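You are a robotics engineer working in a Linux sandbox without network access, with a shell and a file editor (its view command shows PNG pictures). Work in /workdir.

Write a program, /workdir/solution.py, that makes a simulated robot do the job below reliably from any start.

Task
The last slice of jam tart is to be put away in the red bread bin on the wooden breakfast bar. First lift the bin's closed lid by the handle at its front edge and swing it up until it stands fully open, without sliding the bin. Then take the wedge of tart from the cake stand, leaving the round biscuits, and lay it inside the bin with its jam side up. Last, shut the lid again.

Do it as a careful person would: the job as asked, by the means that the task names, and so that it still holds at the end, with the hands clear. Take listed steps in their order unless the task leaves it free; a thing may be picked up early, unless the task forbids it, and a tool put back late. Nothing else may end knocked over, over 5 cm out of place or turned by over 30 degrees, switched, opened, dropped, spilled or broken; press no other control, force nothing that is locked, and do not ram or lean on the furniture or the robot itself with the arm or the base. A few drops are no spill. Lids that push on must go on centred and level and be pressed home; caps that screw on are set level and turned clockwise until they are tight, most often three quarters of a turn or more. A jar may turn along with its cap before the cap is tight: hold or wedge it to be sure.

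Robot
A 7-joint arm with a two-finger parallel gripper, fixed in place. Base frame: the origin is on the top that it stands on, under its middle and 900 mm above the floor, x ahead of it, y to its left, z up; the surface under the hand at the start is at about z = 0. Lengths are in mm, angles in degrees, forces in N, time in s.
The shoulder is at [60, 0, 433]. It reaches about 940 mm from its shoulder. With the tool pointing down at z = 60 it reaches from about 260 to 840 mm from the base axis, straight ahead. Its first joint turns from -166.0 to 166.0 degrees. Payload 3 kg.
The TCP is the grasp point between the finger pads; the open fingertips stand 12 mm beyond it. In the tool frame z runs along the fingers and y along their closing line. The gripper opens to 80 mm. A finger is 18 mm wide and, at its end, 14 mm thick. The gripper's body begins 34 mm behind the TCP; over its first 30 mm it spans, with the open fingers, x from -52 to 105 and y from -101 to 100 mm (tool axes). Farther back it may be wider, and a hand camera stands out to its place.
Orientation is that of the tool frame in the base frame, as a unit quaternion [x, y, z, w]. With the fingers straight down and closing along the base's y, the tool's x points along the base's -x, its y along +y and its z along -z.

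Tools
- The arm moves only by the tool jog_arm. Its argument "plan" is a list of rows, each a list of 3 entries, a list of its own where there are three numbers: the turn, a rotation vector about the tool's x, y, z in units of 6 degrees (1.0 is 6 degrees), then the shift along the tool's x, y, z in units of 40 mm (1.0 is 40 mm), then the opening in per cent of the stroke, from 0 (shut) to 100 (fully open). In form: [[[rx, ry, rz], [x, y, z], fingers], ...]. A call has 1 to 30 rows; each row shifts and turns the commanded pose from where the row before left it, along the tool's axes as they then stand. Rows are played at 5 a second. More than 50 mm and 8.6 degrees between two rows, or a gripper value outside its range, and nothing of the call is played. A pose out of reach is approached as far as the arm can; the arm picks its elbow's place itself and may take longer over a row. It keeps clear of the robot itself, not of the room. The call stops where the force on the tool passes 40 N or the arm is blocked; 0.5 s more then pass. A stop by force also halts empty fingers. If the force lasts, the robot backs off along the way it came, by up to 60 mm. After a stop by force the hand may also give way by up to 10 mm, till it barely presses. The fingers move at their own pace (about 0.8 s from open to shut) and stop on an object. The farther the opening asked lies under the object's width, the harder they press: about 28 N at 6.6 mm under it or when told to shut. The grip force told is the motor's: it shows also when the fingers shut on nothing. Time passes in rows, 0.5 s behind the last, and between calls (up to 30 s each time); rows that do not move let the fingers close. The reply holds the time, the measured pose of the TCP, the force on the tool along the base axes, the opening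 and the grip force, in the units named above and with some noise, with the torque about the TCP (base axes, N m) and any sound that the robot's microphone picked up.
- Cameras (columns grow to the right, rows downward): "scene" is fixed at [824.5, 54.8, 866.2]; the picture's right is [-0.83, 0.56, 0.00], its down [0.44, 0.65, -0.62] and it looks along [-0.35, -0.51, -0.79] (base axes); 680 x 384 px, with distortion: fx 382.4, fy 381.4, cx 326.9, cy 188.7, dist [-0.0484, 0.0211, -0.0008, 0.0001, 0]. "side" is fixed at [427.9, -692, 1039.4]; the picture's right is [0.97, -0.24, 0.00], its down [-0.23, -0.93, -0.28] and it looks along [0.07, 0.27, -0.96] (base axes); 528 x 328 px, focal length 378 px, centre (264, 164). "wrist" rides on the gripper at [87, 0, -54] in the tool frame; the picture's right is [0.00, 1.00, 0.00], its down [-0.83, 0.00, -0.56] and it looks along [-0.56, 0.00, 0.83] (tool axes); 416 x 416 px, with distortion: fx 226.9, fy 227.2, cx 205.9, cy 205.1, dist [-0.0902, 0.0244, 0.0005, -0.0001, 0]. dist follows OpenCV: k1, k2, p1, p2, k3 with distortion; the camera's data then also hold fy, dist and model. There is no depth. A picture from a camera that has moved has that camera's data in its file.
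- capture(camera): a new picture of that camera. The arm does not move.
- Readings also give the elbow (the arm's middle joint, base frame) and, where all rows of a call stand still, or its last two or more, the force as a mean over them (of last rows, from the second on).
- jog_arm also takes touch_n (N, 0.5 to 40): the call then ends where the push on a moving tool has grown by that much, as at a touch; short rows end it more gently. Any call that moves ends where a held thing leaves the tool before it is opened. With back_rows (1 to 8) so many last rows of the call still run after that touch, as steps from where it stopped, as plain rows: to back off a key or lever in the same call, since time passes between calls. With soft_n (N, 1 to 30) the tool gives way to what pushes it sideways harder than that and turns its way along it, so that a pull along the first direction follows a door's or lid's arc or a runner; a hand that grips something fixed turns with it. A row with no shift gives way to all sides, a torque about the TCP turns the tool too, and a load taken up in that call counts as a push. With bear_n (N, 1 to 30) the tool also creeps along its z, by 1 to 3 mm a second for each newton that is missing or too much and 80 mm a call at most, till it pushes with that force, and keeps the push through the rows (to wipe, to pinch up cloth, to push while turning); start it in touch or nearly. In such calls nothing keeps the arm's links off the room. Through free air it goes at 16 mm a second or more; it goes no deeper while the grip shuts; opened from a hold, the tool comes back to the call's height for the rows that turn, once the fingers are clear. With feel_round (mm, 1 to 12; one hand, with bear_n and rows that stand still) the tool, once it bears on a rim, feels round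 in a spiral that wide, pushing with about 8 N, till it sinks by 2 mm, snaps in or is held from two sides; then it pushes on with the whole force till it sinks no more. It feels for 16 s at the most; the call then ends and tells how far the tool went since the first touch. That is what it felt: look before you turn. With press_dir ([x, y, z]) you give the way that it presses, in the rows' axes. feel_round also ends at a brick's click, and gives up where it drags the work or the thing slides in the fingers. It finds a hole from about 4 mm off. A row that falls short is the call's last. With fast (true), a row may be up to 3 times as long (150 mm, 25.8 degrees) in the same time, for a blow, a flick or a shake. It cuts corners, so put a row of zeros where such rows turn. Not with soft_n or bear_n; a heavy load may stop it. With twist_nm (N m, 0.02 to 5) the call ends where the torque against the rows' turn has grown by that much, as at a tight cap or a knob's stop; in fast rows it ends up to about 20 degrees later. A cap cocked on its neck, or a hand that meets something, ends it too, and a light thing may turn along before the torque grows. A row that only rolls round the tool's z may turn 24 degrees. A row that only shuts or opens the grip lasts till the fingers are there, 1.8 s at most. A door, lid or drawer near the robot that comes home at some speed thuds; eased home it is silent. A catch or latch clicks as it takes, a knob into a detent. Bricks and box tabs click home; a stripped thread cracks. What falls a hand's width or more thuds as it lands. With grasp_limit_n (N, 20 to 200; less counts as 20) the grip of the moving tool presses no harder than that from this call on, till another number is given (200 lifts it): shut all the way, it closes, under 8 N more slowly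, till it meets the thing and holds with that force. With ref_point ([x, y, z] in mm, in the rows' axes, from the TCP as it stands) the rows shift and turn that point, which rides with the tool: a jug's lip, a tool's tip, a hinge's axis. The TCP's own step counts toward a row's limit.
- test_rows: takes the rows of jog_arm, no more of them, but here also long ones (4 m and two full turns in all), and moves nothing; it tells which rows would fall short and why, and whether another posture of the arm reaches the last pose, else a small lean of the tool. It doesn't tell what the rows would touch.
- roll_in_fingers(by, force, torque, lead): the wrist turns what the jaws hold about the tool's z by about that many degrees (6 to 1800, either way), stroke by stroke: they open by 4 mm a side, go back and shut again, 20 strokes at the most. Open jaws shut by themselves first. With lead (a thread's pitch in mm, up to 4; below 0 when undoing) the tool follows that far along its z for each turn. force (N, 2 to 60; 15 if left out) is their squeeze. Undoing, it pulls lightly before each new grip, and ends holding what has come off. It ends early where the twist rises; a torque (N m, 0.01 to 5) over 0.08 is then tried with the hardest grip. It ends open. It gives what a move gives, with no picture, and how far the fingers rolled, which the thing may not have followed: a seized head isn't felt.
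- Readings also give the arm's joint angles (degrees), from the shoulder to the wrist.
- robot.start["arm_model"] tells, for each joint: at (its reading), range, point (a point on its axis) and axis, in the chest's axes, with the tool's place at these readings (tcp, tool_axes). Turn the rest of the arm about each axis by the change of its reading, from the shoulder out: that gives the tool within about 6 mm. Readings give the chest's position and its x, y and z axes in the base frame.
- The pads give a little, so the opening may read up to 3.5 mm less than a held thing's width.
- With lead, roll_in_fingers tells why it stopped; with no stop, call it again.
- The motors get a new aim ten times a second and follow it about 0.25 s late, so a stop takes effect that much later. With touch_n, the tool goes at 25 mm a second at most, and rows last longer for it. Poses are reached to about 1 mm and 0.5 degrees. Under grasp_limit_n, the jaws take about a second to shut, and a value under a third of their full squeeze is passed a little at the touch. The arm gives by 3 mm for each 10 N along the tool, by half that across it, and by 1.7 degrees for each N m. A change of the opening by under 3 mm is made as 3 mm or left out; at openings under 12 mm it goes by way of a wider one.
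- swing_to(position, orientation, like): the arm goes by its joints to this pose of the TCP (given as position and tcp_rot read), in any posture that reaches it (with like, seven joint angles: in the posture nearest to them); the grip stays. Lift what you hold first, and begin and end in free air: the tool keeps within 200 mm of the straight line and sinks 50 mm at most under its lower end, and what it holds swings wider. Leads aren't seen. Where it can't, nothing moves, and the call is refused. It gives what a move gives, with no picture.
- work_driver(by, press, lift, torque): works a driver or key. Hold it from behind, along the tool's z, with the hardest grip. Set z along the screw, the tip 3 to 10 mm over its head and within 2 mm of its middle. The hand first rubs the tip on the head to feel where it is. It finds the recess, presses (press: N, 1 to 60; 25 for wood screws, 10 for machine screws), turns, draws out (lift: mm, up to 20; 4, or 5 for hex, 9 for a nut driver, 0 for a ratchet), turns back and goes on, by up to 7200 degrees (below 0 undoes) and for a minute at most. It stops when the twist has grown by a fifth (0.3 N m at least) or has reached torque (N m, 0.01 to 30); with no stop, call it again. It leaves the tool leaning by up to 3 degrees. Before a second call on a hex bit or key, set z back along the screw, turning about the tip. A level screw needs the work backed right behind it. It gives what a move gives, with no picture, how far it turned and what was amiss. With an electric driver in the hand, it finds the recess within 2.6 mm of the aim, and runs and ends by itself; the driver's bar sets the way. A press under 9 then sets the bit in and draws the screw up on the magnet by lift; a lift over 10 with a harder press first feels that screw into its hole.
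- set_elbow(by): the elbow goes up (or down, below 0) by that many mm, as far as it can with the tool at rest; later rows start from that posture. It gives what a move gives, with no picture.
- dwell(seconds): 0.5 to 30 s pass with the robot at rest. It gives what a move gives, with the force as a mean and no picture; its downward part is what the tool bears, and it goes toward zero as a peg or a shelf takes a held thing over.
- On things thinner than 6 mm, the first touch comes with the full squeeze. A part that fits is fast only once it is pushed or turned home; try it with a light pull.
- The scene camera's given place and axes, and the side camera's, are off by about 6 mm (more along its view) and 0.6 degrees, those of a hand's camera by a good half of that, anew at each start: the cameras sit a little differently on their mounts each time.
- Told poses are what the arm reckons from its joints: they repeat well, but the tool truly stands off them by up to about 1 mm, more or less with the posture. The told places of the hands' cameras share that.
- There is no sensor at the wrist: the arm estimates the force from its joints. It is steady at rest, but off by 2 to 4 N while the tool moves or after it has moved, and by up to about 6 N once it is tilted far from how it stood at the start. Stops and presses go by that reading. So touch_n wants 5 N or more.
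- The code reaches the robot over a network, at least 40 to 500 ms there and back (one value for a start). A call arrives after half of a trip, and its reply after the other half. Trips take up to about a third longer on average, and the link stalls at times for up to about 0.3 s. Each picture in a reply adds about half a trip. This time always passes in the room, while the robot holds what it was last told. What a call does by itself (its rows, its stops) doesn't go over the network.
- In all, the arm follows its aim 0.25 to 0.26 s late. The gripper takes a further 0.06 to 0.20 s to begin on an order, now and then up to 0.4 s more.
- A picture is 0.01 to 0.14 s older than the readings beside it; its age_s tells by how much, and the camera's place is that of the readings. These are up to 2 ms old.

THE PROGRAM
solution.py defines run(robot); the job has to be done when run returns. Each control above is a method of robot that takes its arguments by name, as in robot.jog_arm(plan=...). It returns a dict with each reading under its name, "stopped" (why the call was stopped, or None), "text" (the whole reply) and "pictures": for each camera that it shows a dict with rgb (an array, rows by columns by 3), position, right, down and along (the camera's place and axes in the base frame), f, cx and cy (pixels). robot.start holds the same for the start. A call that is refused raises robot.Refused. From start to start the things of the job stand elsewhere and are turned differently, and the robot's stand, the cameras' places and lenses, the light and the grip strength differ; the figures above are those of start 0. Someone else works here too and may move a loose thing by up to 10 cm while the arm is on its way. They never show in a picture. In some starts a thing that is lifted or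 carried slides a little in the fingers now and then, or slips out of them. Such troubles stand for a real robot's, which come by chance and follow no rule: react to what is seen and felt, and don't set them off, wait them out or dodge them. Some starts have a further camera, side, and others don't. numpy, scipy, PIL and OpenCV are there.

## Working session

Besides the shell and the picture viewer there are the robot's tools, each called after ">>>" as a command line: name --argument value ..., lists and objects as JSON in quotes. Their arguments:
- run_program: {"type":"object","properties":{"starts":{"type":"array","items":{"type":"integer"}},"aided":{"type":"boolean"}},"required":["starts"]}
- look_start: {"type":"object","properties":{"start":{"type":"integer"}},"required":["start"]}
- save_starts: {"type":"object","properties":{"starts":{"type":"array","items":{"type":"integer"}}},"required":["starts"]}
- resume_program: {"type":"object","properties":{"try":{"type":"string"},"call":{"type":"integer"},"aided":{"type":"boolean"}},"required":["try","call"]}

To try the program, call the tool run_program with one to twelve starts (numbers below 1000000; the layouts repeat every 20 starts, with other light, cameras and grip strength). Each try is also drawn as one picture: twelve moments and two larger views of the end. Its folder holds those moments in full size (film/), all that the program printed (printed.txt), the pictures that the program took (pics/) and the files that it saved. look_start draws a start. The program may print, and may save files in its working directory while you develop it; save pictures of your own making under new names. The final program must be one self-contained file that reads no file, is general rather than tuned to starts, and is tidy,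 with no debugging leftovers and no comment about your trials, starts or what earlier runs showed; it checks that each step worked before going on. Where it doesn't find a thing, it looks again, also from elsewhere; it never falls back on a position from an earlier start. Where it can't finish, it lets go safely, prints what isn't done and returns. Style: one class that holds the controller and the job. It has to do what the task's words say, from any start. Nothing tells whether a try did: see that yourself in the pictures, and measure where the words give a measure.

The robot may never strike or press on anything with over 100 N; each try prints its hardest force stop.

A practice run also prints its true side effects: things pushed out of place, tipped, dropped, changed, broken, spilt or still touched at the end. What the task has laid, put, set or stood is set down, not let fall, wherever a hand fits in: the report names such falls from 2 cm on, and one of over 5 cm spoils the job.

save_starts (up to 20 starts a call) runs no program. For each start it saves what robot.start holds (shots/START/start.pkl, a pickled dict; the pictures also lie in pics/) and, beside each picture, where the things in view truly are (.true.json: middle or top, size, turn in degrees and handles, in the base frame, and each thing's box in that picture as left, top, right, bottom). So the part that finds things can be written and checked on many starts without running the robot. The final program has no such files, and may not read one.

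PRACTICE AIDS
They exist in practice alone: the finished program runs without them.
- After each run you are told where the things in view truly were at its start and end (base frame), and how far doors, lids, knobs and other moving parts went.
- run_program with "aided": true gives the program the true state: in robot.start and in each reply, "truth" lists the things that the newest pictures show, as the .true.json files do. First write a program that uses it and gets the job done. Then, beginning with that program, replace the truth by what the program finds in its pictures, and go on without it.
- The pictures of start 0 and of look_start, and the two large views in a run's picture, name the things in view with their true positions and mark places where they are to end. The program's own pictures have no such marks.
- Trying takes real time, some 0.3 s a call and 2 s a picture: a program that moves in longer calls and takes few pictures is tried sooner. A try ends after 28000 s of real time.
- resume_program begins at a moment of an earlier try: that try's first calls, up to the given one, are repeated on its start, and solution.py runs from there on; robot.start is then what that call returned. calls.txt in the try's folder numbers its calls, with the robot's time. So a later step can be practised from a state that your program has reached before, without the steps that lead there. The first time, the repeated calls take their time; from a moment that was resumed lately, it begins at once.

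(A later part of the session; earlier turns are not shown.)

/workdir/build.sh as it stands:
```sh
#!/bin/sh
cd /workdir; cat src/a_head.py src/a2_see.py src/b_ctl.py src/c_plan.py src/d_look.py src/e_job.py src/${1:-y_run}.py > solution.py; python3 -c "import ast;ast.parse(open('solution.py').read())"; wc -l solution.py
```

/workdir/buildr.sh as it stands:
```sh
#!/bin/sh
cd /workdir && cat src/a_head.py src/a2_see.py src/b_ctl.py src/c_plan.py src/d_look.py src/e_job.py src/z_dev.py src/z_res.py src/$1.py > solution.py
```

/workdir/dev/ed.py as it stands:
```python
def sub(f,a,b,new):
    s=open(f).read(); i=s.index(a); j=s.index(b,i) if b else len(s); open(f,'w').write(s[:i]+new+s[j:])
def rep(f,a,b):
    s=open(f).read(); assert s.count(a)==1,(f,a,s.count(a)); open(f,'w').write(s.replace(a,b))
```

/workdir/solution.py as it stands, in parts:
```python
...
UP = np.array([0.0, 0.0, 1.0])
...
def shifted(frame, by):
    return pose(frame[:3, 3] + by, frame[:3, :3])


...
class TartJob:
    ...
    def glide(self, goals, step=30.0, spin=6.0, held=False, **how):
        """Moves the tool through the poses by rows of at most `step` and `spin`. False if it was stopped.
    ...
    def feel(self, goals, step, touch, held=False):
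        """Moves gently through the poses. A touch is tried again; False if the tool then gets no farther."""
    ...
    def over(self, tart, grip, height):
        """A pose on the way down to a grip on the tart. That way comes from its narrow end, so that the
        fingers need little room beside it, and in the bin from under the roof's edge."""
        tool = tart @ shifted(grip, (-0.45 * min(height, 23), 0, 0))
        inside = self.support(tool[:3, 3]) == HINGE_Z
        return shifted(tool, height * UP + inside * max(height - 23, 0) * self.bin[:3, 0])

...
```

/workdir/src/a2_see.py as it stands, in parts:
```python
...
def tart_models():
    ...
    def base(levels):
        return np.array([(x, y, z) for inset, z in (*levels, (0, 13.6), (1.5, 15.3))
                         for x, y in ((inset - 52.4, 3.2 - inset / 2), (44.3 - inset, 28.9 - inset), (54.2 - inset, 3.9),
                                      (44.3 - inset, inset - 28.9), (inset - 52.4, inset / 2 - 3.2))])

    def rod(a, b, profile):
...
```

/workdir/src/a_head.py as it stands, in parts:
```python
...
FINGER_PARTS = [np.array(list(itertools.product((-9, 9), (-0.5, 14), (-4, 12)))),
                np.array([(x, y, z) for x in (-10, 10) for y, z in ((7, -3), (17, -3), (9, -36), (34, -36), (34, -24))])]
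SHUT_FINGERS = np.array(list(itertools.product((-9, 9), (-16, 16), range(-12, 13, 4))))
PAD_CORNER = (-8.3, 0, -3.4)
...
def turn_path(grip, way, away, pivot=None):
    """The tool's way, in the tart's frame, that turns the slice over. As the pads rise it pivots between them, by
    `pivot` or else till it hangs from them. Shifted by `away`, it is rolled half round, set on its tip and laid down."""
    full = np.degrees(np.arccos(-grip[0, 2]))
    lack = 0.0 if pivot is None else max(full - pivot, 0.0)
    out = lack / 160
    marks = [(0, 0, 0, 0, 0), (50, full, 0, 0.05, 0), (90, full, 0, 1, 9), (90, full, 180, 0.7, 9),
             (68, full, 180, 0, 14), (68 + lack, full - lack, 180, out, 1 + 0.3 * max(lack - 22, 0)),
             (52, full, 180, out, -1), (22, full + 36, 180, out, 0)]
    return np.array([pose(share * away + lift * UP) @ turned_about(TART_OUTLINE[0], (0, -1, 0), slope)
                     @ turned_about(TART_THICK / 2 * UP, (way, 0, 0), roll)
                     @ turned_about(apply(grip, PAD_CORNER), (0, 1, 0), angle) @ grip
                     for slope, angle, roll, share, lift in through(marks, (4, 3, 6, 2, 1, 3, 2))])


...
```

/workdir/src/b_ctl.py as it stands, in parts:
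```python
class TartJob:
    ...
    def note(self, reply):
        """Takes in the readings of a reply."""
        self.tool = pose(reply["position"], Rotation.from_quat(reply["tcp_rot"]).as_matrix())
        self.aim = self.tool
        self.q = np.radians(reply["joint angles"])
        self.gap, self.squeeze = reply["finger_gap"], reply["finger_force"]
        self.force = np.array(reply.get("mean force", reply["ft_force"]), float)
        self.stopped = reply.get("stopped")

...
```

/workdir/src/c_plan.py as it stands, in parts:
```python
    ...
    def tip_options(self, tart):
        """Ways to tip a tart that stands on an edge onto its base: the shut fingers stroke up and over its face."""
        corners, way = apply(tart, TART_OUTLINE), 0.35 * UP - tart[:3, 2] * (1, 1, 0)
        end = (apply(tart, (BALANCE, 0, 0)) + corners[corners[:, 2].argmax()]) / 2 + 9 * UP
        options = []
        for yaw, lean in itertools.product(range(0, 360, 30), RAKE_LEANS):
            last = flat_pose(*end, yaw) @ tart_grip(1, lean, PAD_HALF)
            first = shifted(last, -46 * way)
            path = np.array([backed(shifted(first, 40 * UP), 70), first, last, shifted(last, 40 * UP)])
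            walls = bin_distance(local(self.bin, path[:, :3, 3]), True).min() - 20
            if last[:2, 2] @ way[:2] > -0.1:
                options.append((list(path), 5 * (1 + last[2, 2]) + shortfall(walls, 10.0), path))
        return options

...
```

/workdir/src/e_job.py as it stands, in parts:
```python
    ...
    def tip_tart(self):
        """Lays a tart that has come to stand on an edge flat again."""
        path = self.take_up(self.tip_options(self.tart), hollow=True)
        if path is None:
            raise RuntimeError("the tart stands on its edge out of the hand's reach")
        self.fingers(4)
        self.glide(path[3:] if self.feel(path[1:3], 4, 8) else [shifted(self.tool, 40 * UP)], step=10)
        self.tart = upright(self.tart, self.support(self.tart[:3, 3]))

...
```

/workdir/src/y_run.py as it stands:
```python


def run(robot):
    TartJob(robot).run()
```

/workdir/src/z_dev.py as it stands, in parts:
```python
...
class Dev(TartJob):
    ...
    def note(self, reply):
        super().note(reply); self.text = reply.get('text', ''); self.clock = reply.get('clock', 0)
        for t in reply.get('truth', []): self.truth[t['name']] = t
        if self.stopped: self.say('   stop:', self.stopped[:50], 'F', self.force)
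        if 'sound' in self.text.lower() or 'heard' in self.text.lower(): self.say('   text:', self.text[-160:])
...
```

>>> resume_program --try "049_start163" --call 338 --aided true

```text
start 163: the program ran to its end; ended at 531 s after 27 calls; force stops 0; side effects: none; picture: runs/055_start163/film.png
truly, at the start (base frame, mm): bread bin lid middle [371.0, 611.0, 136.0], turned to -0.0 degrees (shut 0.0, open 78.0); jam tart slice middle [706.0, 292.0, 109.0], turned -34.0 degrees; bread bin middle [409.0, 665.0, 113.0], turned -35.0 degrees; calculator key 7 middle [370.0, 162.0, 16.0], slid to -0.0 (shut 0.0, open 3.0); calculator key 4 middle [355.0, 143.0, 16.0], slid to -0.0 (shut 0.0, open 3.0); calculator key 8 middle [389.0, 148.0, 16.0], slid to -0.0 (shut 0.0, open 3.0)
truly, at the end (base frame, mm): bread bin lid middle [482.0, 767.0, 160.0], turned to 78.0 degrees (shut 0.0, open 78.0); jam tart slice middle [374.0, 545.0, 40.0], turned -150.0 degrees; bread bin top [415.0, 672.0, 30.0], turned -35.0 degrees; bread bin middle [409.0, 665.0, 113.0], turned -35.0 degrees; dipped biscuit middle [689.0, 386.0, 106.0], turned -66.0 degrees; walnut middle [135.0, 233.0, 21.0], turned 49.0 degrees; dipped biscuit middle [720.0, 388.0, 117.0], turned -65.0 degrees; calculator key 7 middle [370.0, 162.0, 16.0], slid to -0.0 (shut 0.0, open 3.0); calculator key 8 middle [389.0, 148.0, 16.0], slid to -0.0 (shut 0.0, open 3.0); calculator key 4 middle [355.0, 143.0, 16.0], slid to -0.0 (shut 0.0, open 3.0); walnut middle [91.0, 224.0, 21.0], turned 174.0 degrees; cake stand middle [726.0, 336.0, 63.0], turned -46.0 degrees; walnut middle [111.0, 202.0, 21.0], turned -43.0 degrees; chocolate chip biscuit middle [739.0, 352.0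, 106.0], turned -66.0 degrees; nut dish middle [105.0, 207.0, 14.0], turned -46.0 degrees; calculator key 9 middle [408.0, 133.0, 16.0], slid to -0.0 (shut 0.0, open 3.0)
truly, parts that move: bread bin lid turns from 0 (shut) to 78 (open) degrees: -0 at the start, -0 to 78 on the way, 78 at the end; calculator key 7 slides from 0 (shut) to 3 (open) mm: -0 at the start, -0 to -0 on the way, -0 at the end; calculator key 4 slides from 0 (shut) to 3 (open) mm: -0 at the start, -0 to -0 on the way, -0 at the end; calculator key 8 slides from 0 (shut) to 3 (open) mm: -0 at the start, -0 to -0 on the way, -0 at the end; nutcracker lever turns from 0 (shut) to 55 (open) degrees: 0.1 at the start, 0.1 to 0.1 on the way, 0.1 at the end; calculator key 9 slides from 0 (shut) to 3 (open) mm: -0 at the start, -0 to -0 on the way, -0 at the end; calculator key 5 slides from 0 (shut) to 3 (open) mm: -0 at the start, -0 to -0 on the way, -0 at the end; calculator divide key slides from 0 (shut) to 3 (open) mm: -0 at the start, -0 to -0 on the way, -0 at the end
[33. 24. -1.] 48 [374.0, 546.0, 41.0] -149.0 16
```

```bash
cd /workdir && python3 - <<'E'
exec(open('dev/ed.py').read())
rep('src/c_plan.py','-46 * way','-45 * way')
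rep('src/c_plan.py','onto its base: the shut fingers stroke up and over its face.','onto its base, with the shut fingers high on its face.')
rep('src/e_job.py','''        """Lays a tart that has come to stand on an edge flat again."""''','''        """Lays a tart that has come to stand on an edge flat again, by a nudge: a slow push only slides it."""''')
rep('src/e_job.py','''        self.glide(path[3:] if self.feel(path[1:3], 4, 8) else [shifted(self.tool, 40 * UP)], step=10)
''','''        if self.feel(path[1:2], 4, 8):
            self.glide(path[2:3], step=49.5)
        self.glide([shifted(self.tool, 40 * UP)], step=10)
''')
E
./build.sh; awk 'length>120{print FILENAME": "FNR": "length}' src/[a-e]*.py; python3 -m pyflakes solution.py 2>&1 | head; python3 - <<'E'
import ast,re
s=open('/workdir/solution.py').read(); t=ast.parse(s)
names=[n.name for n in ast.walk(t) if isinstance(n,ast.FunctionDef)]+[x.id for n in t.body if isinstance(n,ast.Assign) for x in n.targets]
print([n for n in names if len(re.findall(r'\b'+n+r'\b',s))<2])
print([a for a in set(re.findall(r'self\.(\w+)',s)) if len(re.findall(r'\b'+a+r'\b',s))<2 or (s.count('self.'+a)<2 and 'def '+a not in s)])
E
```

```text
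1509 solution.py
src/a2_see.py: 287: 121
src/a_head.py: 73: 121
src/a_head.py: 196: 121
python3.13: No module named pyflakesTraceback (most recent call last):
  File "<stdin>", line 3, in <module>
AttributeError: 'Tuple' object has no attribute 'id'
```

```bash
cd /workdir && python3 - <<'E'
exec(open('dev/ed.py').read())
rep('src/a_head.py','''                np.array([(x, y, z) for x in (-10, 10) for y, z in ((7, -3), (17, -3), (9, -36), (34, -36), (34, -24))])]''','''                np.array([(x, y, z) for x in (-10, 10)
                          for y, z in ((7, -3), (17, -3), (9, -36), (34, -36), (34, -24))])]''')
sub('src/a_head.py','''    """The tool's way, in the tart's frame, that turns''','    full = np.degrees','''    """The tool's way, in the tart's frame, that turns the slice over. As the pads rise it pivots between
    them, by `pivot` or else till it hangs from them. Shifted by `away`, it is rolled half round, set on
    its tip and laid down."""
''')
rep('src/a2_see.py','''                         for x, y in ((inset - 52.4, 3.2 - inset / 2), (44.3 - inset, 28.9 - inset), (54.2 - inset, 3.9),
                                      (44.3 - inset, inset - 28.9), (inset - 52.4, inset / 2 - 3.2))])''','''                         for x, y in ((inset - 52.4, 3.2 - inset / 2), (44.3 - inset, 28.9 - inset),
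                                      (54.2 - inset, 3.9),
                                      (44.3 - inset, inset - 28.9), (inset - 52.4, inset / 2 - 3.2))])''')
E
./build.sh; cat > dev/lint.py <<'E'
import ast,re
s=open('/workdir/solution.py').read(); t=ast.parse(s)
names=[n.name for n in ast.walk(t) if isinstance(n,ast.FunctionDef)]+[x.id for n in t.body if isinstance(n,ast.Assign) for y in n.targets for x in ast.walk(y) if isinstance(x,ast.Name)]
print('unused',[n for n in names if len(re.findall(r'\b'+n+r'\b',s))<2])
print('attrs',[a for a in set(re.findall(r'self\.(\w+)',s)) if s.count('self.'+a)<2 and 'def '+a not in s])
print('long',[i+1 for i,l in enumerate(s.splitlines()) if len(l)>120])
for f in ast.walk(t):
    if isinstance(f,ast.FunctionDef):
        st={x.id for x in ast.walk(f) if isinstance(x,ast.Name) and isinstance(x.ctx,ast.Store)}|{a.arg for a in f.args.args}; ld={x.id for x in ast.walk(f) if isinstance(x,ast.Name) and isinstance(x.ctx,ast.Load)}
        if st-ld-{'_','self'}: print(f.name,st-ld-{'_','self'})
print([ast.unparse(n)[:60] for n in t.body if isinstance(n,ast.Assign) and isinstance(n.targets[0],ast.Tuple)])
E
python3 dev/lint.py; wc -l src/[a-e]*.py src/y_run.py; sed -n '/^def shortfall/,+12p;/^class TartJob/,+2p' solution.py | head -30
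```

```text
1512 solution.py
unused ['__init__']
attrs ['force']
long []
['TART_GRID, TART_PARTS = tart_plan()']
  407 src/a2_see.py
  316 src/a_head.py
  123 src/b_ctl.py
  225 src/c_plan.py
  176 src/d_look.py
  261 src/e_job.py
    4 src/y_run.py
 1512 total
def shortfall(room, wanted):
    """A cost that is 0 with the wanted room and grows steeply as the room runs out."""
    lack = np.clip(1 - room / wanted, 0, None)
    return 10 * lack ** 2 + 1000 * (room < 0.1 * wanted)


# ---------------------------------------------------------------- pictures

def view_of(picture):
    """A picture without its distortion, with the camera's lens and given pose."""
    lens = np.array([[picture["f"], 0, picture["cx"]], [0, picture.get("fy", picture["f"]), picture["cy"]], [0, 0, 1]])
    rgb = cv2.undistort(np.asarray(picture["rgb"], np.float32), lens, np.array(picture.get("dist", [0] * 5), float))
    axes = Rotation.from_matrix(np.array([picture[name] for name in ("right", "down", "along")]).T).as_matrix()
class TartJob:
    """The robot's controller and the job."""
```

```bash
cd /workdir && python3 - <<'E'
exec(open('dev/ed.py').read())
rep('src/b_ctl.py','''        self.force = np.array(reply.get("mean force", reply["ft_force"]), float)
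''','')
rep('src/z_dev.py',"super().note(reply); self.text","super().note(reply); self.force = np.array(reply.get('mean force', reply['ft_force']), float); self.text")
E
./build.sh; python3 dev/lint.py; cp -r src bak/src_056
```

```text
1511 solution.py
unused ['__init__']
attrs []
long []
['TART_GRID, TART_PARTS = tart_plan()']
```

>>> run_program --starts '[169,170,171,172,173,174,175,176,177,178,179,182]'

```text
start 169: the program ran to its end; ended at 597 s after 464 calls; force stops 0; side effects: none; picture: runs/056_start169/film.png
truly, at the start (base frame, mm): bread bin lid middle [350.0, 624.0, 136.0], turned to -0.0 degrees (shut 0.0, open 78.0); jam tart slice middle [674.0, 341.0, 109.0], turned -33.0 degrees; bread bin middle [395.0, 673.0, 113.0], turned -43.0 degrees; grater presser middle [436.0, -124.0, 196.0], turned to -0.0 degrees (shut 0.0, open 120.0); calculator divide key middle [454.0, 106.0, 16.0], slid to -0.0 (shut 0.0, open 3.0); calculator key 9 middle [435.0, 121.0, 16.0], slid to -0.0 (shut 0.0, open 3.0); calculator key 8 middle [416.0, 136.0, 16.0], slid to -0.0 (shut 0.0, open 3.0); calculator key 7 middle [397.0, 150.0, 16.0], slid to -0.0 (shut 0.0, open 3.0); calculator times key middle [440.0, 87.0, 16.0], slid to -0.0 (shut 0.0, open 3.0); calculator key 6 middle [420.0, 102.0, 16.0], slid to -0.0 (shut 0.0, open 3.0); calculator key 5 middle [401.0, 116.0, 16.0], slid to -0.0 (shut 0.0, open 3.0); dipped biscuit middle [656.0, 434.0, 106.0], turned -65.0 degrees; chocolate chip biscuit middle [706.0, 401.0, 106.0], turned -65.0 degrees; calculator key 4 middle [382.0, 131.0, 16.0], slid to -0.0 (shut 0.0, open 3.0); calculator middle [417.0, 117.0, 7.0], turned -37.0 degrees; calculator minus key middle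 [425.0, 67.0, 16.0], slid to -0.0 (shut 0.0, open 3.0)
truly, at the end (base frame, mm): bread bin lid middle [350.0, 624.0, 136.0], turned to -0.0 degrees (shut 0.0, open 78.0); jam tart slice middle [365.0, 644.0, 39.0], turned -131.0 degrees; bread bin middle [396.0, 673.0, 113.0], turned -43.0 degrees
truly, parts that move: bread bin lid turns from 0 (shut) to 78 (open) degrees: -0 at the start, -0 to 78 on the way, -0 at the end; grater presser turns from 0 (shut) to 120 (open) degrees: -0 at the start, -0 to -0 on the way, -0 at the end; calculator divide key slides from 0 (shut) to 3 (open) mm: -0 at the start, -0 to -0 on the way, -0 at the end; calculator key 9 slides from 0 (shut) to 3 (open) mm: -0 at the start, -0 to -0 on the way, -0 at the end; calculator key 8 slides from 0 (shut) to 3 (open) mm: -0 at the start, -0 to -0 on the way, -0 at the end; calculator key 7 slides from 0 (shut) to 3 (open) mm: -0 at the start, -0 to -0 on the way, -0 at the end; calculator times key slides from 0 (shut) to 3 (open) mm: -0 at the start, -0 to -0 on the way, -0 at the end; calculator key 6 slides from 0 (shut) to 3 (open) mm: -0 at the start, -0 to -0 on the way, -0 at the end
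Done: the tart lies in the bin and the lid is shut.

start 170: the program ran to its end; ended at 217 s after 150 calls; force stops 0; side effects: none; picture: runs/056_start170/film.png
truly, at the start (base frame, mm): bread bin lid middle [313.0, 712.0, 136.0], turned to -0.0 degrees (shut 0.0, open 78.0); jam tart slice middle [632.0, 380.0, 109.0], turned -31.0 degrees; bread bin middle [359.0, 761.0, 113.0], turned -43.0 degrees; nutcracker lever middle [-138.0, 392.0, 180.0], turned to 0.1 degrees (shut 0.0, open 55.0)
truly, at the end (base frame, mm): bread bin lid middle [313.0, 712.0, 136.0], turned to -0.0 degrees (shut 0.0, open 78.0); jam tart slice middle [319.0, 715.0, 39.0], turned 79.0 degrees; bread bin middle [359.0, 761.0, 113.0], turned -43.0 degrees
truly, parts that move: bread bin lid turns from 0 (shut) to 78 (open) degrees: -0 at the start, -0 to 78 on the way, -0 at the end; nutcracker lever turns from 0 (shut) to 55 (open) degrees: 0.1 at the start, 0.1 to 0.1 on the way, 0.1 at the end; calculator divide key slides from 0 (shut) to 3 (open) mm: -0 at the start, -0 to -0 on the way, -0 at the end; calculator key 9 slides from 0 (shut) to 3 (open) mm: -0 at the start, -0 to -0 on the way, -0 at the end; calculator key 8 slides from 0 (shut) to 3 (open) mm: -0 at the start, -0 to -0 on the way, -0 at the end; calculator key 7 slides from 0 (shut) to 3 (open) mm: -0 at the start, -0 to -0 on the way, -0 at the end; calculator times key slides from 0 (shut) to 3 (open) mm: -0 at the start, -0 to -0 on the way, -0 at the end; calculator key 6 slides from 0 (shut) to 3 (open) mm: -0 at the start, -0 to -0 on the way, -0 at the end
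Done: the tart lies in the bin and the lid is shut.

start 171: the program ran to its end; ended at 150 s after 98 calls; force stops 0; side effects: none; picture: runs/056_start171/film.png
truly, at the start (base frame, mm): bread bin lid middle [347.0, -133.0, 136.0], turned to -0.0 degrees (shut 0.0, open 78.0); jam tart slice middle [291.0, -569.0, 109.0], turned -74.0 degrees; bread bin middle [414.0, -134.0, 113.0], turned -91.0 degrees; dipped biscuit middle [338.0, -487.0, 106.0], turned -106.0 degrees; dipped biscuit middle [364.0, -506.0, 117.0], turned -105.0 degrees; chocolate chip biscuit middle [354.0, -545.0, 106.0], turned -106.0 degrees; cake stand middle [335.0, -548.0, 63.0], turned -86.0 degrees; cocoa biscuit middle [392.0, -594.0, 106.0], turned -106.0 degrees
truly, at the end (base frame, mm): bread bin lid middle [347.0, -133.0, 136.0], turned to -0.0 degrees (shut 0.0, open 78.0); jam tart slice middle [354.0, -134.0, 39.0], turned 31.0 degrees; bread bin middle [414.0, -134.0, 113.0], turned -91.0 degrees
truly, parts that move: bread bin lid turns from 0 (shut) to 78 (open) degrees: -0 at the start, -0 to 78 on the way, -0 at the end; calculator divide key slides from 0 (shut) to 3 (open) mm: -0 at the start, -0 to -0 on the way, -0 at the end; calculator key 9 slides from 0 (shut) to 3 (open) mm: -0 at the start, -0 to -0 on the way, -0 at the end; calculator key 8 slides from 0 (shut) to 3 (open) mm: -0 at the start, -0 to -0 on the way, -0 at the end; calculator key 7 slides from 0 (shut) to 3 (open) mm: -0 at the start, -0 to -0 on the way, -0 at the end; calculator times key slides from 0 (shut) to 3 (open) mm: -0 at the start, -0 to -0 on the way, -0 at the end; calculator key 6 slides from 0 (shut) to 3 (open) mm: -0 at the start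, -0 to -0 on the way, -0 at the end
Done: the tart lies in the bin and the lid is shut.

start 172: the program ran to its end; ended at 185 s after 127 calls; force stops 0; side effects: none; picture: runs/056_start172/film.png
truly, at the start (base frame, mm): bread bin lid middle [722.0, -427.0, 136.0], turned to -0.0 degrees (shut 0.0, open 78.0); jam tart slice middle [366.0, -719.0, 109.0], turned -126.0 degrees; bread bin middle [767.0, -476.0, 113.0], turned -138.0 degrees; grater presser middle [4.0, -309.0, 196.0], turned to -0.0 degrees (shut 0.0, open 120.0); calculator divide key middle [234.0, -335.0, 16.0], slid to -0.0 (shut 0.0, open 3.0); calculator key 9 middle [249.0, -317.0, 16.0], slid to -0.0 (shut 0.0, open 3.0); hard cheese piece middle [135.0, -488.0, 25.0], turned -125.0 degrees; calculator key 8 middle [264.0, -298.0, 16.0], slid to -0.0 (shut 0.0, open 3.0); dipped biscuit middle [460.0, -705.0, 106.0], turned -158.0 degrees; calculator times key middle [215.0, -320.0, 16.0], slid to -0.0 (shut 0.0, open 3.0); calculator key 6 middle [230.0, -301.0, 16.0], slid to -0.0 (shut 0.0, open 3.0); calculator key 7 middle [280.0, -280.0, 16.0], slid to -0.0 (shut 0.0, open 3.0); calculator key 5 middle [245.0, -283.0, 16.0], slid to -0.0 (shut 0.0, open 3.0); calculator middle [246.0, -299.0, 7.0], turned -130.0 degrees; calculator minus key middle [196.0, -304.0, 16.0], slid to -0.0 (shut 0.0, open 3.0); dipped biscuit middle [461.0, -736.0, 117.0], turned -157.0 degrees
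truly, at the end (base frame, mm): bread bin lid middle [722.0, -427.0, 136.0], turned to -0.0 degrees (shut 0.0, open 78.0); jam tart slice middle [726.0, -431.0, 39.0], turned -15.0 degrees; bread bin middle [767.0, -476.0, 113.0], turned -138.0 degrees
truly, parts that move: bread bin lid turns from 0 (shut) to 78 (open) degrees: -0 at the start, -0 to 78 on the way, -0 at the end; grater presser turns from 0 (shut) to 120 (open) degrees: -0 at the start, -0 to -0 on the way, -0 at the end; calculator divide key slides from 0 (shut) to 3 (open) mm: -0 at the start, -0 to -0 on the way, -0 at the end; calculator key 9 slides from 0 (shut) to 3 (open) mm: -0 at the start, -0 to -0 on the way, -0 at the end; calculator key 8 slides from 0 (shut) to 3 (open) mm: -0 at the start, -0 to -0 on the way, -0 at the end; calculator times key slides from 0 (shut) to 3 (open) mm: -0 at the start, -0 to -0 on the way, -0 at the end; calculator key 6 slides from 0 (shut) to 3 (open) mm: -0 at the start, -0 to -0 on the way, -0 at the end; calculator key 7 slides from 0 (shut) to 3 (open) mm: -0 at the start, -0 to -0 on the way, -0 at the end
Done: the tart lies in the bin and the lid is shut.

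start 173: the program ran to its end; ended at 134 s after 94 calls; force stops 0; side effects: none; picture: runs/056_start173/film.png
truly, at the start (base frame, mm): bread bin lid middle [278.0, -295.0, 136.0], turned to -0.0 degrees (shut 0.0, open 78.0); jam tart slice middle [226.0, -711.0, 109.0], turned -78.0 degrees; bread bin middle [345.0, -301.0, 113.0], turned -95.0 degrees; grater presser middle [-228.0, -697.0, 196.0], turned to -0.0 degrees (shut 0.0, open 120.0); grater crank middle [-222.0, -681.0, 121.0], turned to -0.0 degrees (shut 0.0, open 360.0); calculator key 9 middle [-56.0, -523.0, 16.0], slid to -0.0 (shut 0.0, open 3.0); calculator divide key middle [-53.0, -547.0, 16.0], slid to -0.0 (shut 0.0, open 3.0); calculator key 8 middle [-59.0, -499.0, 16.0], slid to -0.0 (shut 0.0, open 3.0); calculator key 7 middle [-62.0, -476.0, 16.0], slid to -0.0 (shut 0.0, open 3.0); calculator key 6 middle [-80.0, -526.0, 16.0], slid to -0.0 (shut 0.0, open 3.0); calculator times key middle [-77.0, -550.0, 16.0], slid to -0.0 (shut 0.0, open 3.0); calculator key 5 middle [-83.0, -503.0, 16.0], slid to -0.0 (shut 0.0, open 3.0); calculator key 4 middle [-86.0, -479.0, 16.0], slid to -0.0 (shut 0.0, open 3.0); calculator key 3 middle [-104.0, -530.0, 16.0], slid to -0.0 (shut 0.0, open 3.0); calculator minus key middle [-101.0, -553.0, 16.0], slid to -0.0 (shut 0.0, open 3.0); calculator key 2 middle [-107.0, -506.0, 16.0], slid to -0.0 (shut 0.0, open 3.0)
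truly, at the end (base frame, mm): bread bin lid middle [278.0, -295.0, 136.0], turned to -0.0 degrees (shut 0.0, open 78.0); jam tart slice middle [285.0, -296.0, 39.0], turned 27.0 degrees; bread bin middle [345.0, -301.0, 113.0], turned -95.0 degrees
truly, parts that move: bread bin lid turns from 0 (shut) to 78 (open) degrees: -0 at the start, -0 to 78 on the way, -0 at the end; grater presser turns from 0 (shut) to 120 (open) degrees: -0 at the start, -0 to -0 on the way, -0 at the end; grater crank turns from 0 (shut) to 360 (open) degrees: -0 at the start, -0 to -0 on the way, -0 at the end; calculator key 9 slides from 0 (shut) to 3 (open) mm: -0 at the start, -0 to -0 on the way, -0 at the end; calculator divide key slides from 0 (shut) to 3 (open) mm: -0 at the start, -0 to -0 on the way, -0 at the end; calculator key 8 slides from 0 (shut) to 3 (open) mm: -0 at the start, -0 to -0 on the way, -0 at the end; calculator key 7 slides from 0 (shut) to 3 (open) mm: -0 at the start, -0 to -0 on the way, -0 at the end; calculator key 6 slides from 0 (shut) to 3 (open) mm: -0 at the start, -0 to -0 on the way, -0 at the end
Done: the tart lies in the bin and the lid is shut.

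start 174: the program ran to its end; ended at 126 s after 85 calls; force stops 0; side effects: none; picture: runs/056_start174/film.png
truly, at the start (base frame, mm): bread bin lid middle [481.0, 529.0, 136.0], turned to -0.0 degrees (shut 0.0, open 78.0); jam tart slice middle [768.0, 245.0, 109.0], turned -30.0 degrees; bread bin middle [532.0, 572.0, 113.0], turned -49.0 degrees; nutcracker lever middle [-148.0, 372.0, 180.0], turned to 0.1 degrees (shut 0.0, open 55.0); lever nutcracker middle [-125.0, 342.0, 39.0], turned 38.0 degrees; walnut middle [112.0, 228.0, 21.0], turned 53.0 degrees; walnut middle [68.0, 216.0, 21.0], turned 178.0 degrees
truly, at the end (base frame, mm): bread bin lid middle [481.0, 529.0, 136.0], turned to -0.0 degrees (shut 0.0, open 78.0); jam tart slice middle [498.0, 546.0, 39.0], turned -137.0 degrees; bread bin middle [532.0, 572.0, 113.0], turned -49.0 degrees
truly, parts that move: bread bin lid turns from 0 (shut) to 78 (open) degrees: -0 at the start, -0 to 78 on the way, -0 at the end; nutcracker lever turns from 0 (shut) to 55 (open) degrees: 0.1 at the start, 0.1 to 0.1 on the way, 0.1 at the end; calculator key 7 slides from 0 (shut) to 3 (open) mm: -0 at the start, -0 to -0 on the way, -0 at the end; calculator key 8 slides from 0 (shut) to 3 (open) mm: -0 at the start, -0 to -0 on the way, -0 at the end; calculator key 9 slides from 0 (shut) to 3 (open) mm: -0 at the start, -0 to -0 on the way, -0 at the end; calculator key 4 slides from 0 (shut) to 3 (open) mm: -0 at the start, -0 to -0 on the way, -0 at the end; calculator key 5 slides from 0 (shut) to 3 (open) mm: -0 at the start, -0 to -0 on the way, -0 at the end; calculator divide key slides from 0 (shut) to 3 (open) mm: -0 at the start, -0 to -0 on the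 way, -0 at the end
Done: the tart lies in the bin and the lid is shut.

start 175: the program ran to its end; ended at 143 s after 96 calls; force stops 0; side effects: none; picture: runs/056_start175/film.png
truly, at the start (base frame, mm): bread bin lid middle [385.0, 621.0, 136.0], turned to -0.0 degrees (shut 0.0, open 78.0); jam tart slice middle [681.0, 292.0, 109.0], turned -36.0 degrees; bread bin middle [433.0, 667.0, 113.0], turned -46.0 degrees; calculator key 7 middle [365.0, 146.0, 16.0], slid to -0.0 (shut 0.0, open 3.0); calculator key 8 middle [384.0, 131.0, 16.0], slid to -0.0 (shut 0.0, open 3.0); calculator key 4 middle [350.0, 128.0, 16.0], slid to -0.0 (shut 0.0, open 3.0); dipped biscuit middle [667.0, 386.0, 106.0], turned -68.0 degrees; calculator key 5 middle [368.0, 112.0, 16.0], slid to -0.0 (shut 0.0, open 3.0); calculator key 9 middle [402.0, 116.0, 16.0], slid to -0.0 (shut 0.0, open 3.0); calculator key 1 middle [334.0, 109.0, 16.0], slid to -0.0 (shut 0.0, open 3.0); calculator key 6 middle [387.0, 97.0, 16.0], slid to -0.0 (shut 0.0, open 3.0); calculator middle [384.0, 113.0, 7.0], turned -40.0 degrees; calculator key 2 middle [352.0, 93.0, 16.0], slid to -0.0 (shut 0.0, open 3.0); calculator divide key middle [421.0, 100.0, 16.0], slid to -0.0 (shut 0.0, open 3.0); calculator clear key middle [318.0, 90.0, 16.0], slid to -0.0 (shut 0.0, open 3.0); dipped biscuit middle [698.0, 387.0, 117.0], turned -67.0 degrees
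truly, at the end (base frame, mm): bread bin lid middle [385.0, 620.0, 136.0], turned to -0.0 degrees (shut 0.0, open 78.0); jam tart slice middle [402.0, 640.0, 39.0], turned -134.0 degrees; bread bin middle [433.0, 666.0, 113.0], turned -46.0 degrees
truly, parts that move: bread bin lid turns from 0 (shut) to 78 (open) degrees: -0 at the start, -0 to 78 on the way, -0 at the end; calculator key 7 slides from 0 (shut) to 3 (open) mm: -0 at the start, -0 to -0 on the way, -0 at the end; calculator key 8 slides from 0 (shut) to 3 (open) mm: -0 at the start, -0 to -0 on the way, -0 at the end; calculator key 4 slides from 0 (shut) to 3 (open) mm: -0 at the start, -0 to -0 on the way, -0 at the end; calculator key 5 slides from 0 (shut) to 3 (open) mm: -0 at the start, -0 to -0 on the way, -0 at the end; calculator key 9 slides from 0 (shut) to 3 (open) mm: -0 at the start, -0 to -0 on the way, -0 at the end; calculator key 1 slides from 0 (shut) to 3 (open) mm: -0 at the start, -0 to -0 on the way, -0 at the end; calculator key 6 slides from 0 (shut) to 3 (open) mm: -0 at the start, -0 to -0 on the way, -0 at the end
Done: the tart lies in the bin and the lid is shut.

start 176: the program ran to its end; ended at 205 s after 125 calls; force stops 0; side effects: none; picture: runs/056_start176/film.png
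truly, at the start (base frame, mm): bread bin lid middle [313.0, -350.0, 136.0], turned to -0.0 degrees (shut 0.0, open 78.0); jam tart slice middle [250.0, -760.0, 109.0], turned -80.0 degrees; bread bin middle [379.0, -355.0, 113.0], turned -94.0 degrees; dipped biscuit middle [305.0, -682.0, 106.0], turned -112.0 degrees; dipped biscuit middle [329.0, -704.0, 117.0], turned -111.0 degrees; chocolate chip biscuit middle [315.0, -742.0, 106.0], turned -112.0 degrees
truly, at the end (base frame, mm): bread bin lid middle [313.0, -350.0, 136.0], turned to -0.0 degrees (shut 0.0, open 78.0); jam tart slice middle [319.0, -351.0, 39.0], turned 28.0 degrees; bread bin middle [379.0, -355.0, 113.0], turned -94.0 degrees
truly, parts that move: bread bin lid turns from 0 (shut) to 78 (open) degrees: -0 at the start, -0 to 78 on the way, -0 at the end; calculator key 7 slides from 0 (shut) to 3 (open) mm: -0 at the start, -0 to -0 on the way, -0 at the end; calculator key 8 slides from 0 (shut) to 3 (open) mm: -0 at the start, -0 to -0 on the way, -0 at the end; calculator key 9 slides from 0 (shut) to 3 (open) mm: -0 at the start, -0 to -0 on the way, -0 at the end; calculator key 4 slides from 0 (shut) to 3 (open) mm: -0 at the start, -0 to -0 on the way, -0 at the end; calculator divide key slides from 0 (shut) to 3 (open) mm: -0 at the start, -0 to -0 on the way, -0 at the end; calculator key 5 slides from 0 (shut) to 3 (open) mm: -0 at the start, -0 to -0 on the way, -0 at the end; calculator key 6 slides from 0 (shut) to 3 (open) mm: -0 at the start, -0 to -0 on the way, -0 at the end
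Done: the tart lies in the bin and the lid is shut.

start 177: the program ran to its end; ended at 145 s after 87 calls; force stops 0; side effects: none; picture: runs/056_start177/film.png
truly, at the start (base frame, mm): bread bin lid middle [424.0, 647.0, 136.0], turned to -0.0 degrees (shut 0.0, open 78.0); jam tart slice middle [754.0, 325.0, 109.0], turned -29.0 degrees; bread bin middle [468.0, 697.0, 113.0], turned -41.0 degrees; nutcracker lever middle [-170.0, 390.0, 180.0], turned to 0.1 degrees (shut 0.0, open 55.0); walnut middle [92.0, 250.0, 21.0], turned 54.0 degrees
truly, at the end (base frame, mm): bread bin lid middle [424.0, 647.0, 136.0], turned to -0.0 degrees (shut 0.0, open 78.0); jam tart slice middle [444.0, 664.0, 39.0], turned 51.0 degrees; bread bin middle [468.0, 697.0, 113.0], turned -41.0 degrees
truly, parts that move: bread bin lid turns from 0 (shut) to 78 (open) degrees: -0 at the start, -0 to 78 on the way, -0 at the end; nutcracker lever turns from 0 (shut) to 55 (open) degrees: 0.1 at the start, 0.1 to 0.1 on the way, 0.1 at the end; calculator key 7 slides from 0 (shut) to 3 (open) mm: -0 at the start, -0 to -0 on the way, -0 at the end; calculator key 8 slides from 0 (shut) to 3 (open) mm: -0 at the start, -0 to -0 on the way, -0 at the end; calculator key 4 slides from 0 (shut) to 3 (open) mm: -0 at the start, -0 to -0 on the way, -0 at the end; calculator key 9 slides from 0 (shut) to 3 (open) mm: -0 at the start, -0 to -0 on the way, -0 at the end; calculator key 5 slides from 0 (shut) to 3 (open) mm: -0 at the start, -0 to -0 on the way, -0 at the end; calculator key 1 slides from 0 (shut) to 3 (open) mm: -0 at the start, -0 to -0 on the way, -0 at the end
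Done: the tart lies in the bin and the lid is shut.

start 178: the program ran to its end; ended at 134 s after 86 calls; force stops 0; side effects: none; picture: runs/056_start178/film.png
truly, at the start (base frame, mm): bread bin lid middle [241.0, -231.0, 136.0], turned to -0.0 degrees (shut 0.0, open 78.0); jam tart slice middle [180.0, -712.0, 109.0], turned -82.0 degrees; bread bin middle [307.0, -232.0, 113.0], turned -90.0 degrees; dipped biscuit middle [238.0, -637.0, 106.0], turned -114.0 degrees; dipped biscuit middle [260.0, -659.0, 117.0], turned -113.0 degrees
truly, at the end (base frame, mm): bread bin lid middle [240.0, -231.0, 136.0], turned to -0.0 degrees (shut 0.0, open 78.0); jam tart slice middle [266.0, -234.0, 39.0], turned 2.0 degrees; bread bin middle [307.0, -231.0, 113.0], turned -90.0 degrees
truly, parts that move: bread bin lid turns from 0 (shut) to 78 (open) degrees: -0 at the start, -0 to 78 on the way, -0 at the end; calculator key 7 slides from 0 (shut) to 3 (open) mm: -0 at the start, -0 to -0 on the way, -0 at the end; calculator key 8 slides from 0 (shut) to 3 (open) mm: -0 at the start, -0 to -0 on the way, -0 at the end; calculator key 4 slides from 0 (shut) to 3 (open) mm: -0 at the start, -0 to -0 on the way, -0 at the end; calculator key 9 slides from 0 (shut) to 3 (open) mm: -0 at the start, -0 to -0 on the way, -0 at the end; calculator key 5 slides from 0 (shut) to 3 (open) mm: -0 at the start, -0 to -0 on the way, -0 at the end; calculator key 1 slides from 0 (shut) to 3 (open) mm: -0 at the start, -0 to -0 on the way, -0 at the end; calculator divide key slides from 0 (shut) to 3 (open) mm: -0 at the start, -0 to -0 on the way, -0 at the end
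Done: the tart lies in the bin and the lid is shut.

start 179: the program ran to its end; ended at 165 s after 102 calls; force stops 0; side effects: none; picture: runs/056_start179/film.png
truly, at the start (base frame, mm): bread bin lid middle [277.0, -325.0, 136.0], turned to -0.0 degrees (shut 0.0, open 78.0); jam tart slice middle [259.0, -713.0, 109.0], turned -74.0 degrees; bread bin middle [343.0, -320.0, 113.0], turned -86.0 degrees
truly, at the end (base frame, mm): bread bin lid middle [277.0, -325.0, 136.0], turned to -0.0 degrees (shut 0.0, open 78.0); jam tart slice middle [283.0, -326.0, 39.0], turned 36.0 degrees; bread bin middle [343.0, -320.0, 113.0], turned -86.0 degrees
truly, parts that move: bread bin lid turns from 0 (shut) to 78 (open) degrees: -0 at the start, -0 to 78 on the way, -0 at the end; calculator key 7 slides from 0 (shut) to 3 (open) mm: -0 at the start, -0 to -0 on the way, -0 at the end; calculator key 8 slides from 0 (shut) to 3 (open) mm: -0 at the start, -0 to -0 on the way, -0 at the end; calculator key 9 slides from 0 (shut) to 3 (open) mm: -0 at the start, -0 to -0 on the way, -0 at the end; calculator key 4 slides from 0 (shut) to 3 (open) mm: -0 at the start, -0 to -0 on the way, -0 at the end; calculator key 5 slides from 0 (shut) to 3 (open) mm: -0 at the start, -0 to -0 on the way, -0 at the end; calculator divide key slides from 0 (shut) to 3 (open) mm: -0 at the start, -0 to -0 on the way, -0 at the end; calculator key 6 slides from 0 (shut) to 3 (open) mm: -0 at the start, -0 to -0 on the way, -0 at the end
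Done: the tart lies in the bin and the lid is shut.

start 182: the program ran to its end; ended at 189 s after 112 calls; force stops 0; side effects: none; picture: runs/056_start182/film.png
truly, at the start (base frame, mm): bread bin lid middle [88.0, 744.0, 136.0], turned to -0.0 degrees (shut 0.0, open 78.0); jam tart slice middle [512.0, 713.0, 109.0], turned 5.0 degrees; bread bin middle [85.0, 810.0, 113.0], turned 3.0 degrees
truly, at the end (base frame, mm): bread bin lid middle [88.0, 744.0, 136.0], turned to -0.0 degrees (shut 0.0, open 78.0); jam tart slice middle [86.0, 748.0, 39.0], turned 35.0 degrees; bread bin middle [85.0, 810.0, 113.0], turned 3.0 degrees
truly, parts that move: bread bin lid turns from 0 (shut) to 78 (open) degrees: -0 at the start, -0 to 78 on the way, -0 at the end; calculator key 7 slides from 0 (shut) to 3 (open) mm: -0 at the start, -0 to -0 on the way, -0 at the end; calculator key 8 slides from 0 (shut) to 3 (open) mm: -0 at the start, -0 to -0 on the way, -0 at the end; calculator key 9 slides from 0 (shut) to 3 (open) mm: -0 at the start, -0 to -0 on the way, -0 at the end; calculator key 4 slides from 0 (shut) to 3 (open) mm: -0 at the start, -0 to -0 on the way, -0 at the end; calculator key 5 slides from 0 (shut) to 3 (open) mm: -0 at the start, -0 to -0 on the way, -0 at the end; calculator divide key slides from 0 (shut) to 3 (open) mm: -0 at the start, -0 to -0 on the way, -0 at the end; calculator key 6 slides from 0 (shut) to 3 (open) mm: -0 at the start, -0 to -0 on the way, -0 at the end
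Done: the tart lies in the bin and the lid is shut.
```

```bash
cd /workdir && ls runs/056_start174/pics | grep png | tr '\n' ' '; python3 - <<'E'
import glob,cv2,numpy as np
ims=[]
for d in sorted(glob.glob('/workdir/runs/056_*')):
    P=sorted(glob.glob(d+'/pics/*wrist.png')); print(d[-3:],len(P),end='; ')
    im=np.vstack([cv2.resize(cv2.imread(P[-5])[40:330,63:353],(230,230),interpolation=cv2.INTER_AREA),cv2.resize(cv2.imread(P[-1])[:290],(230,160),interpolation=cv2.INTER_AREA)]); cv2.putText(im,d[-3:],(4,18),0,0.6,(0,255,255),2); ims.append(im)
cv2.imwrite('/tmp/v.png',np.vstack([np.hstack(ims[i:i+6]) for i in (0,6)]))
E
```

```text
000_scene.png 000_side.png 000_wrist.png 001_scene.png 002_wrist.png 003_side.png 007_wrist.png 013_wrist.png 015_wrist.png 033_wrist.png 038_wrist.png 042_wrist.png 044_wrist.png 046_wrist.png 049_wrist.png 058_wrist.png 061_wrist.png 063_wrist.png 066_wrist.png 073_wrist.png 078_wrist.png 080_wrist.png 098_wrist.png 104_wrist.png 169 92; 170 32; 171 23; 172 27; 173 20; 174 20; 175 23; 176 30; 177 20; 178 20; 179 20; 182 26; 
```

View /tmp/v.png

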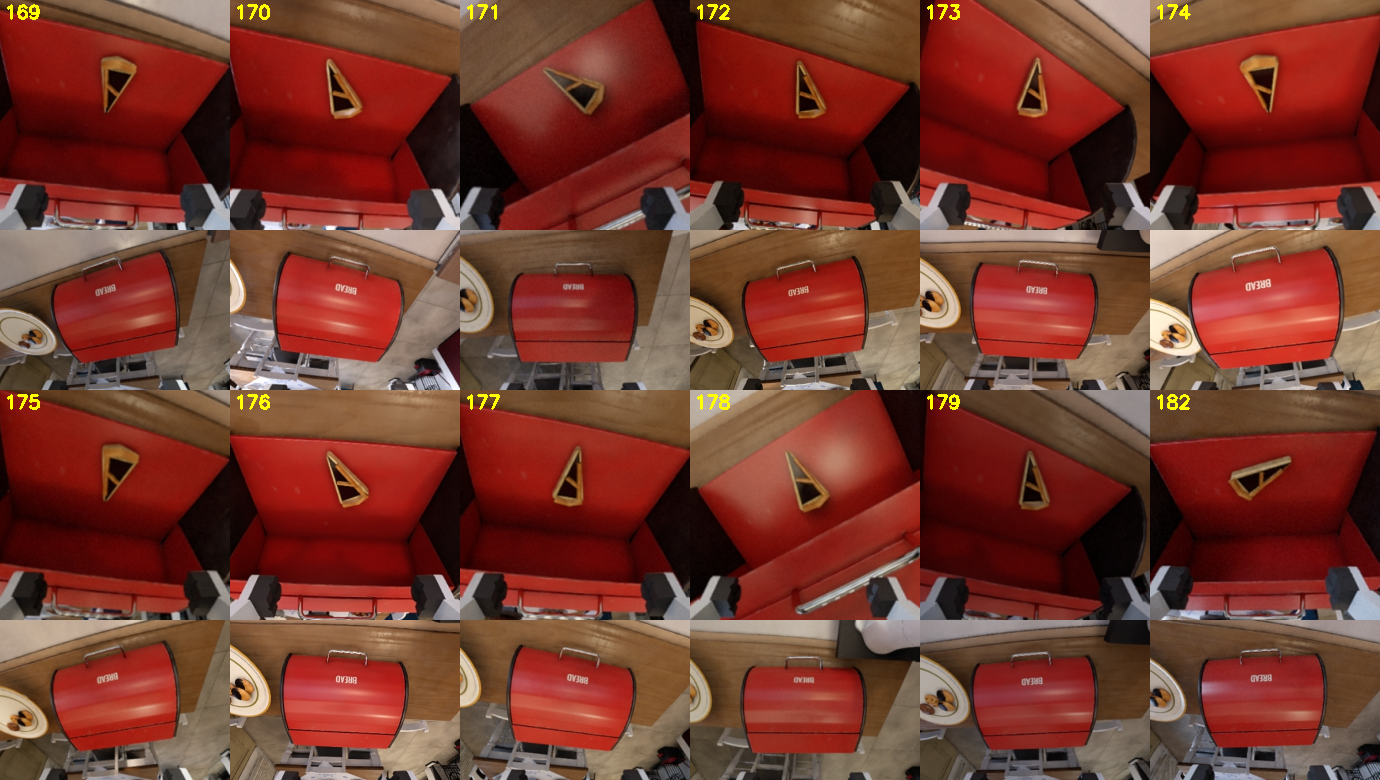

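View /workdir/runs/056_start169/film.png

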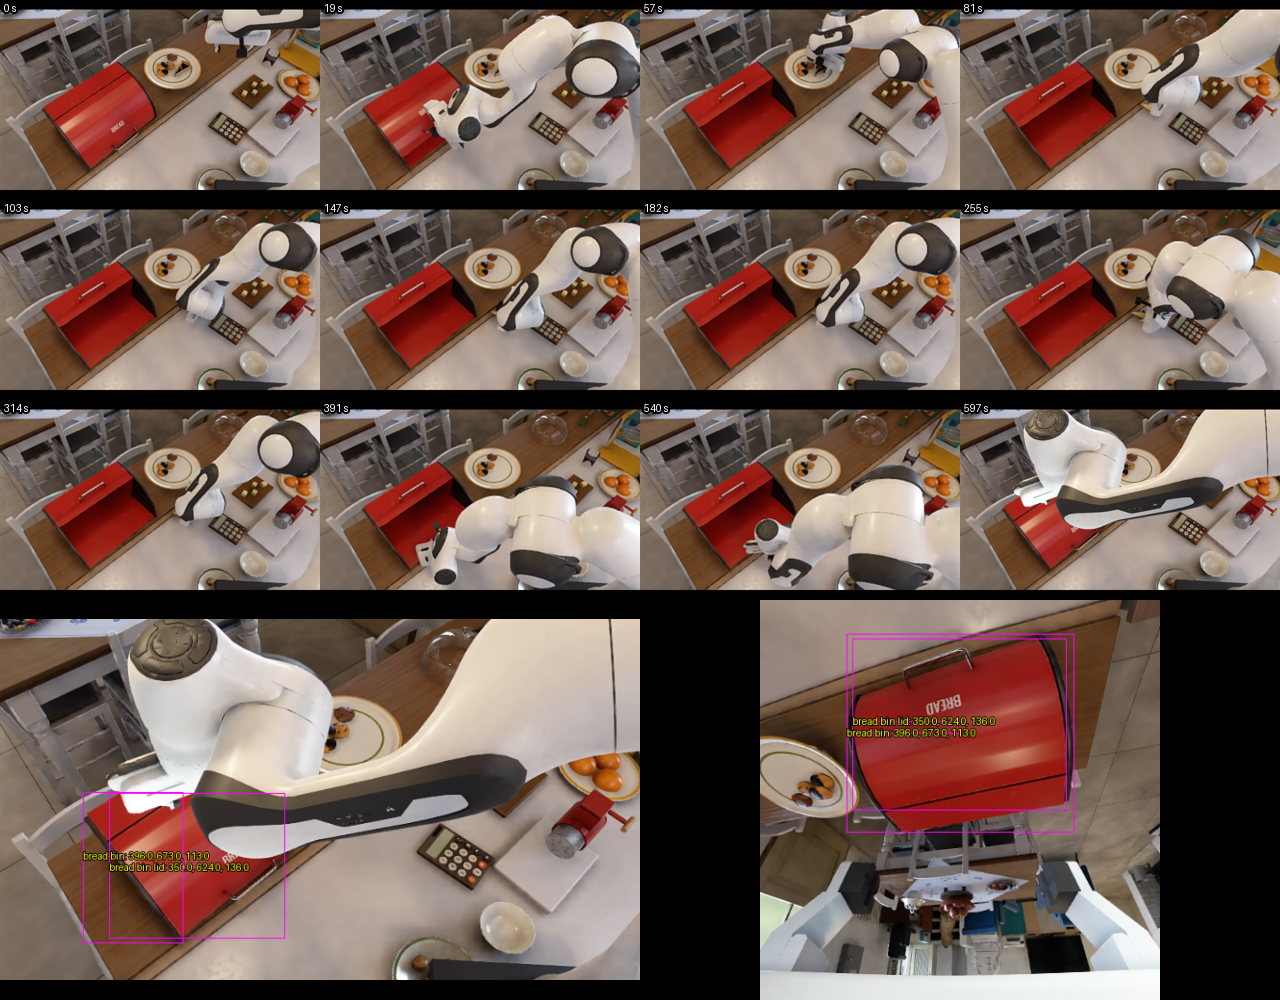

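```bash
cd /workdir && cat > dev/strip.py <<'E'
import glob,cv2,numpy as np,sys
size,cols=int(sys.argv[1]),int(sys.argv[2]); ims=[]
for a in sys.argv[3:]:
    run,r=a.split(':'); P=sorted(glob.glob(f'/workdir/runs/{run}/pics/*wrist.png'))
    idx=range(*map(int,r.split('-'))) if '-' in r else map(int,r.split(','))
    for i in idx:
        im=cv2.resize(cv2.imread(P[i])[:380,18:398],(size,size),interpolation=cv2.INTER_AREA); cv2.putText(im,f'{run[-3:]}#{i}',(2,12),0,0.45,(0,255,255),1); ims.append(im)
while len(ims)%cols: ims.append(ims[0]*0)
cv2.imwrite('/tmp/v.png',np.vstack([np.hstack(ims[i:i+cols]) for i in range(0,len(ims),cols)]))
E
python3 dev/strip.py 140 10 056_start169:11-71; cp /tmp/v.png /tmp/a.png; python3 dev/strip.py 140 10 056_start170:8-18 056_start172:8-18 056_start176:8-18 056_start182:8-18 056_start171:7-12 056_start175:7-12
```

```text
(no output)
```

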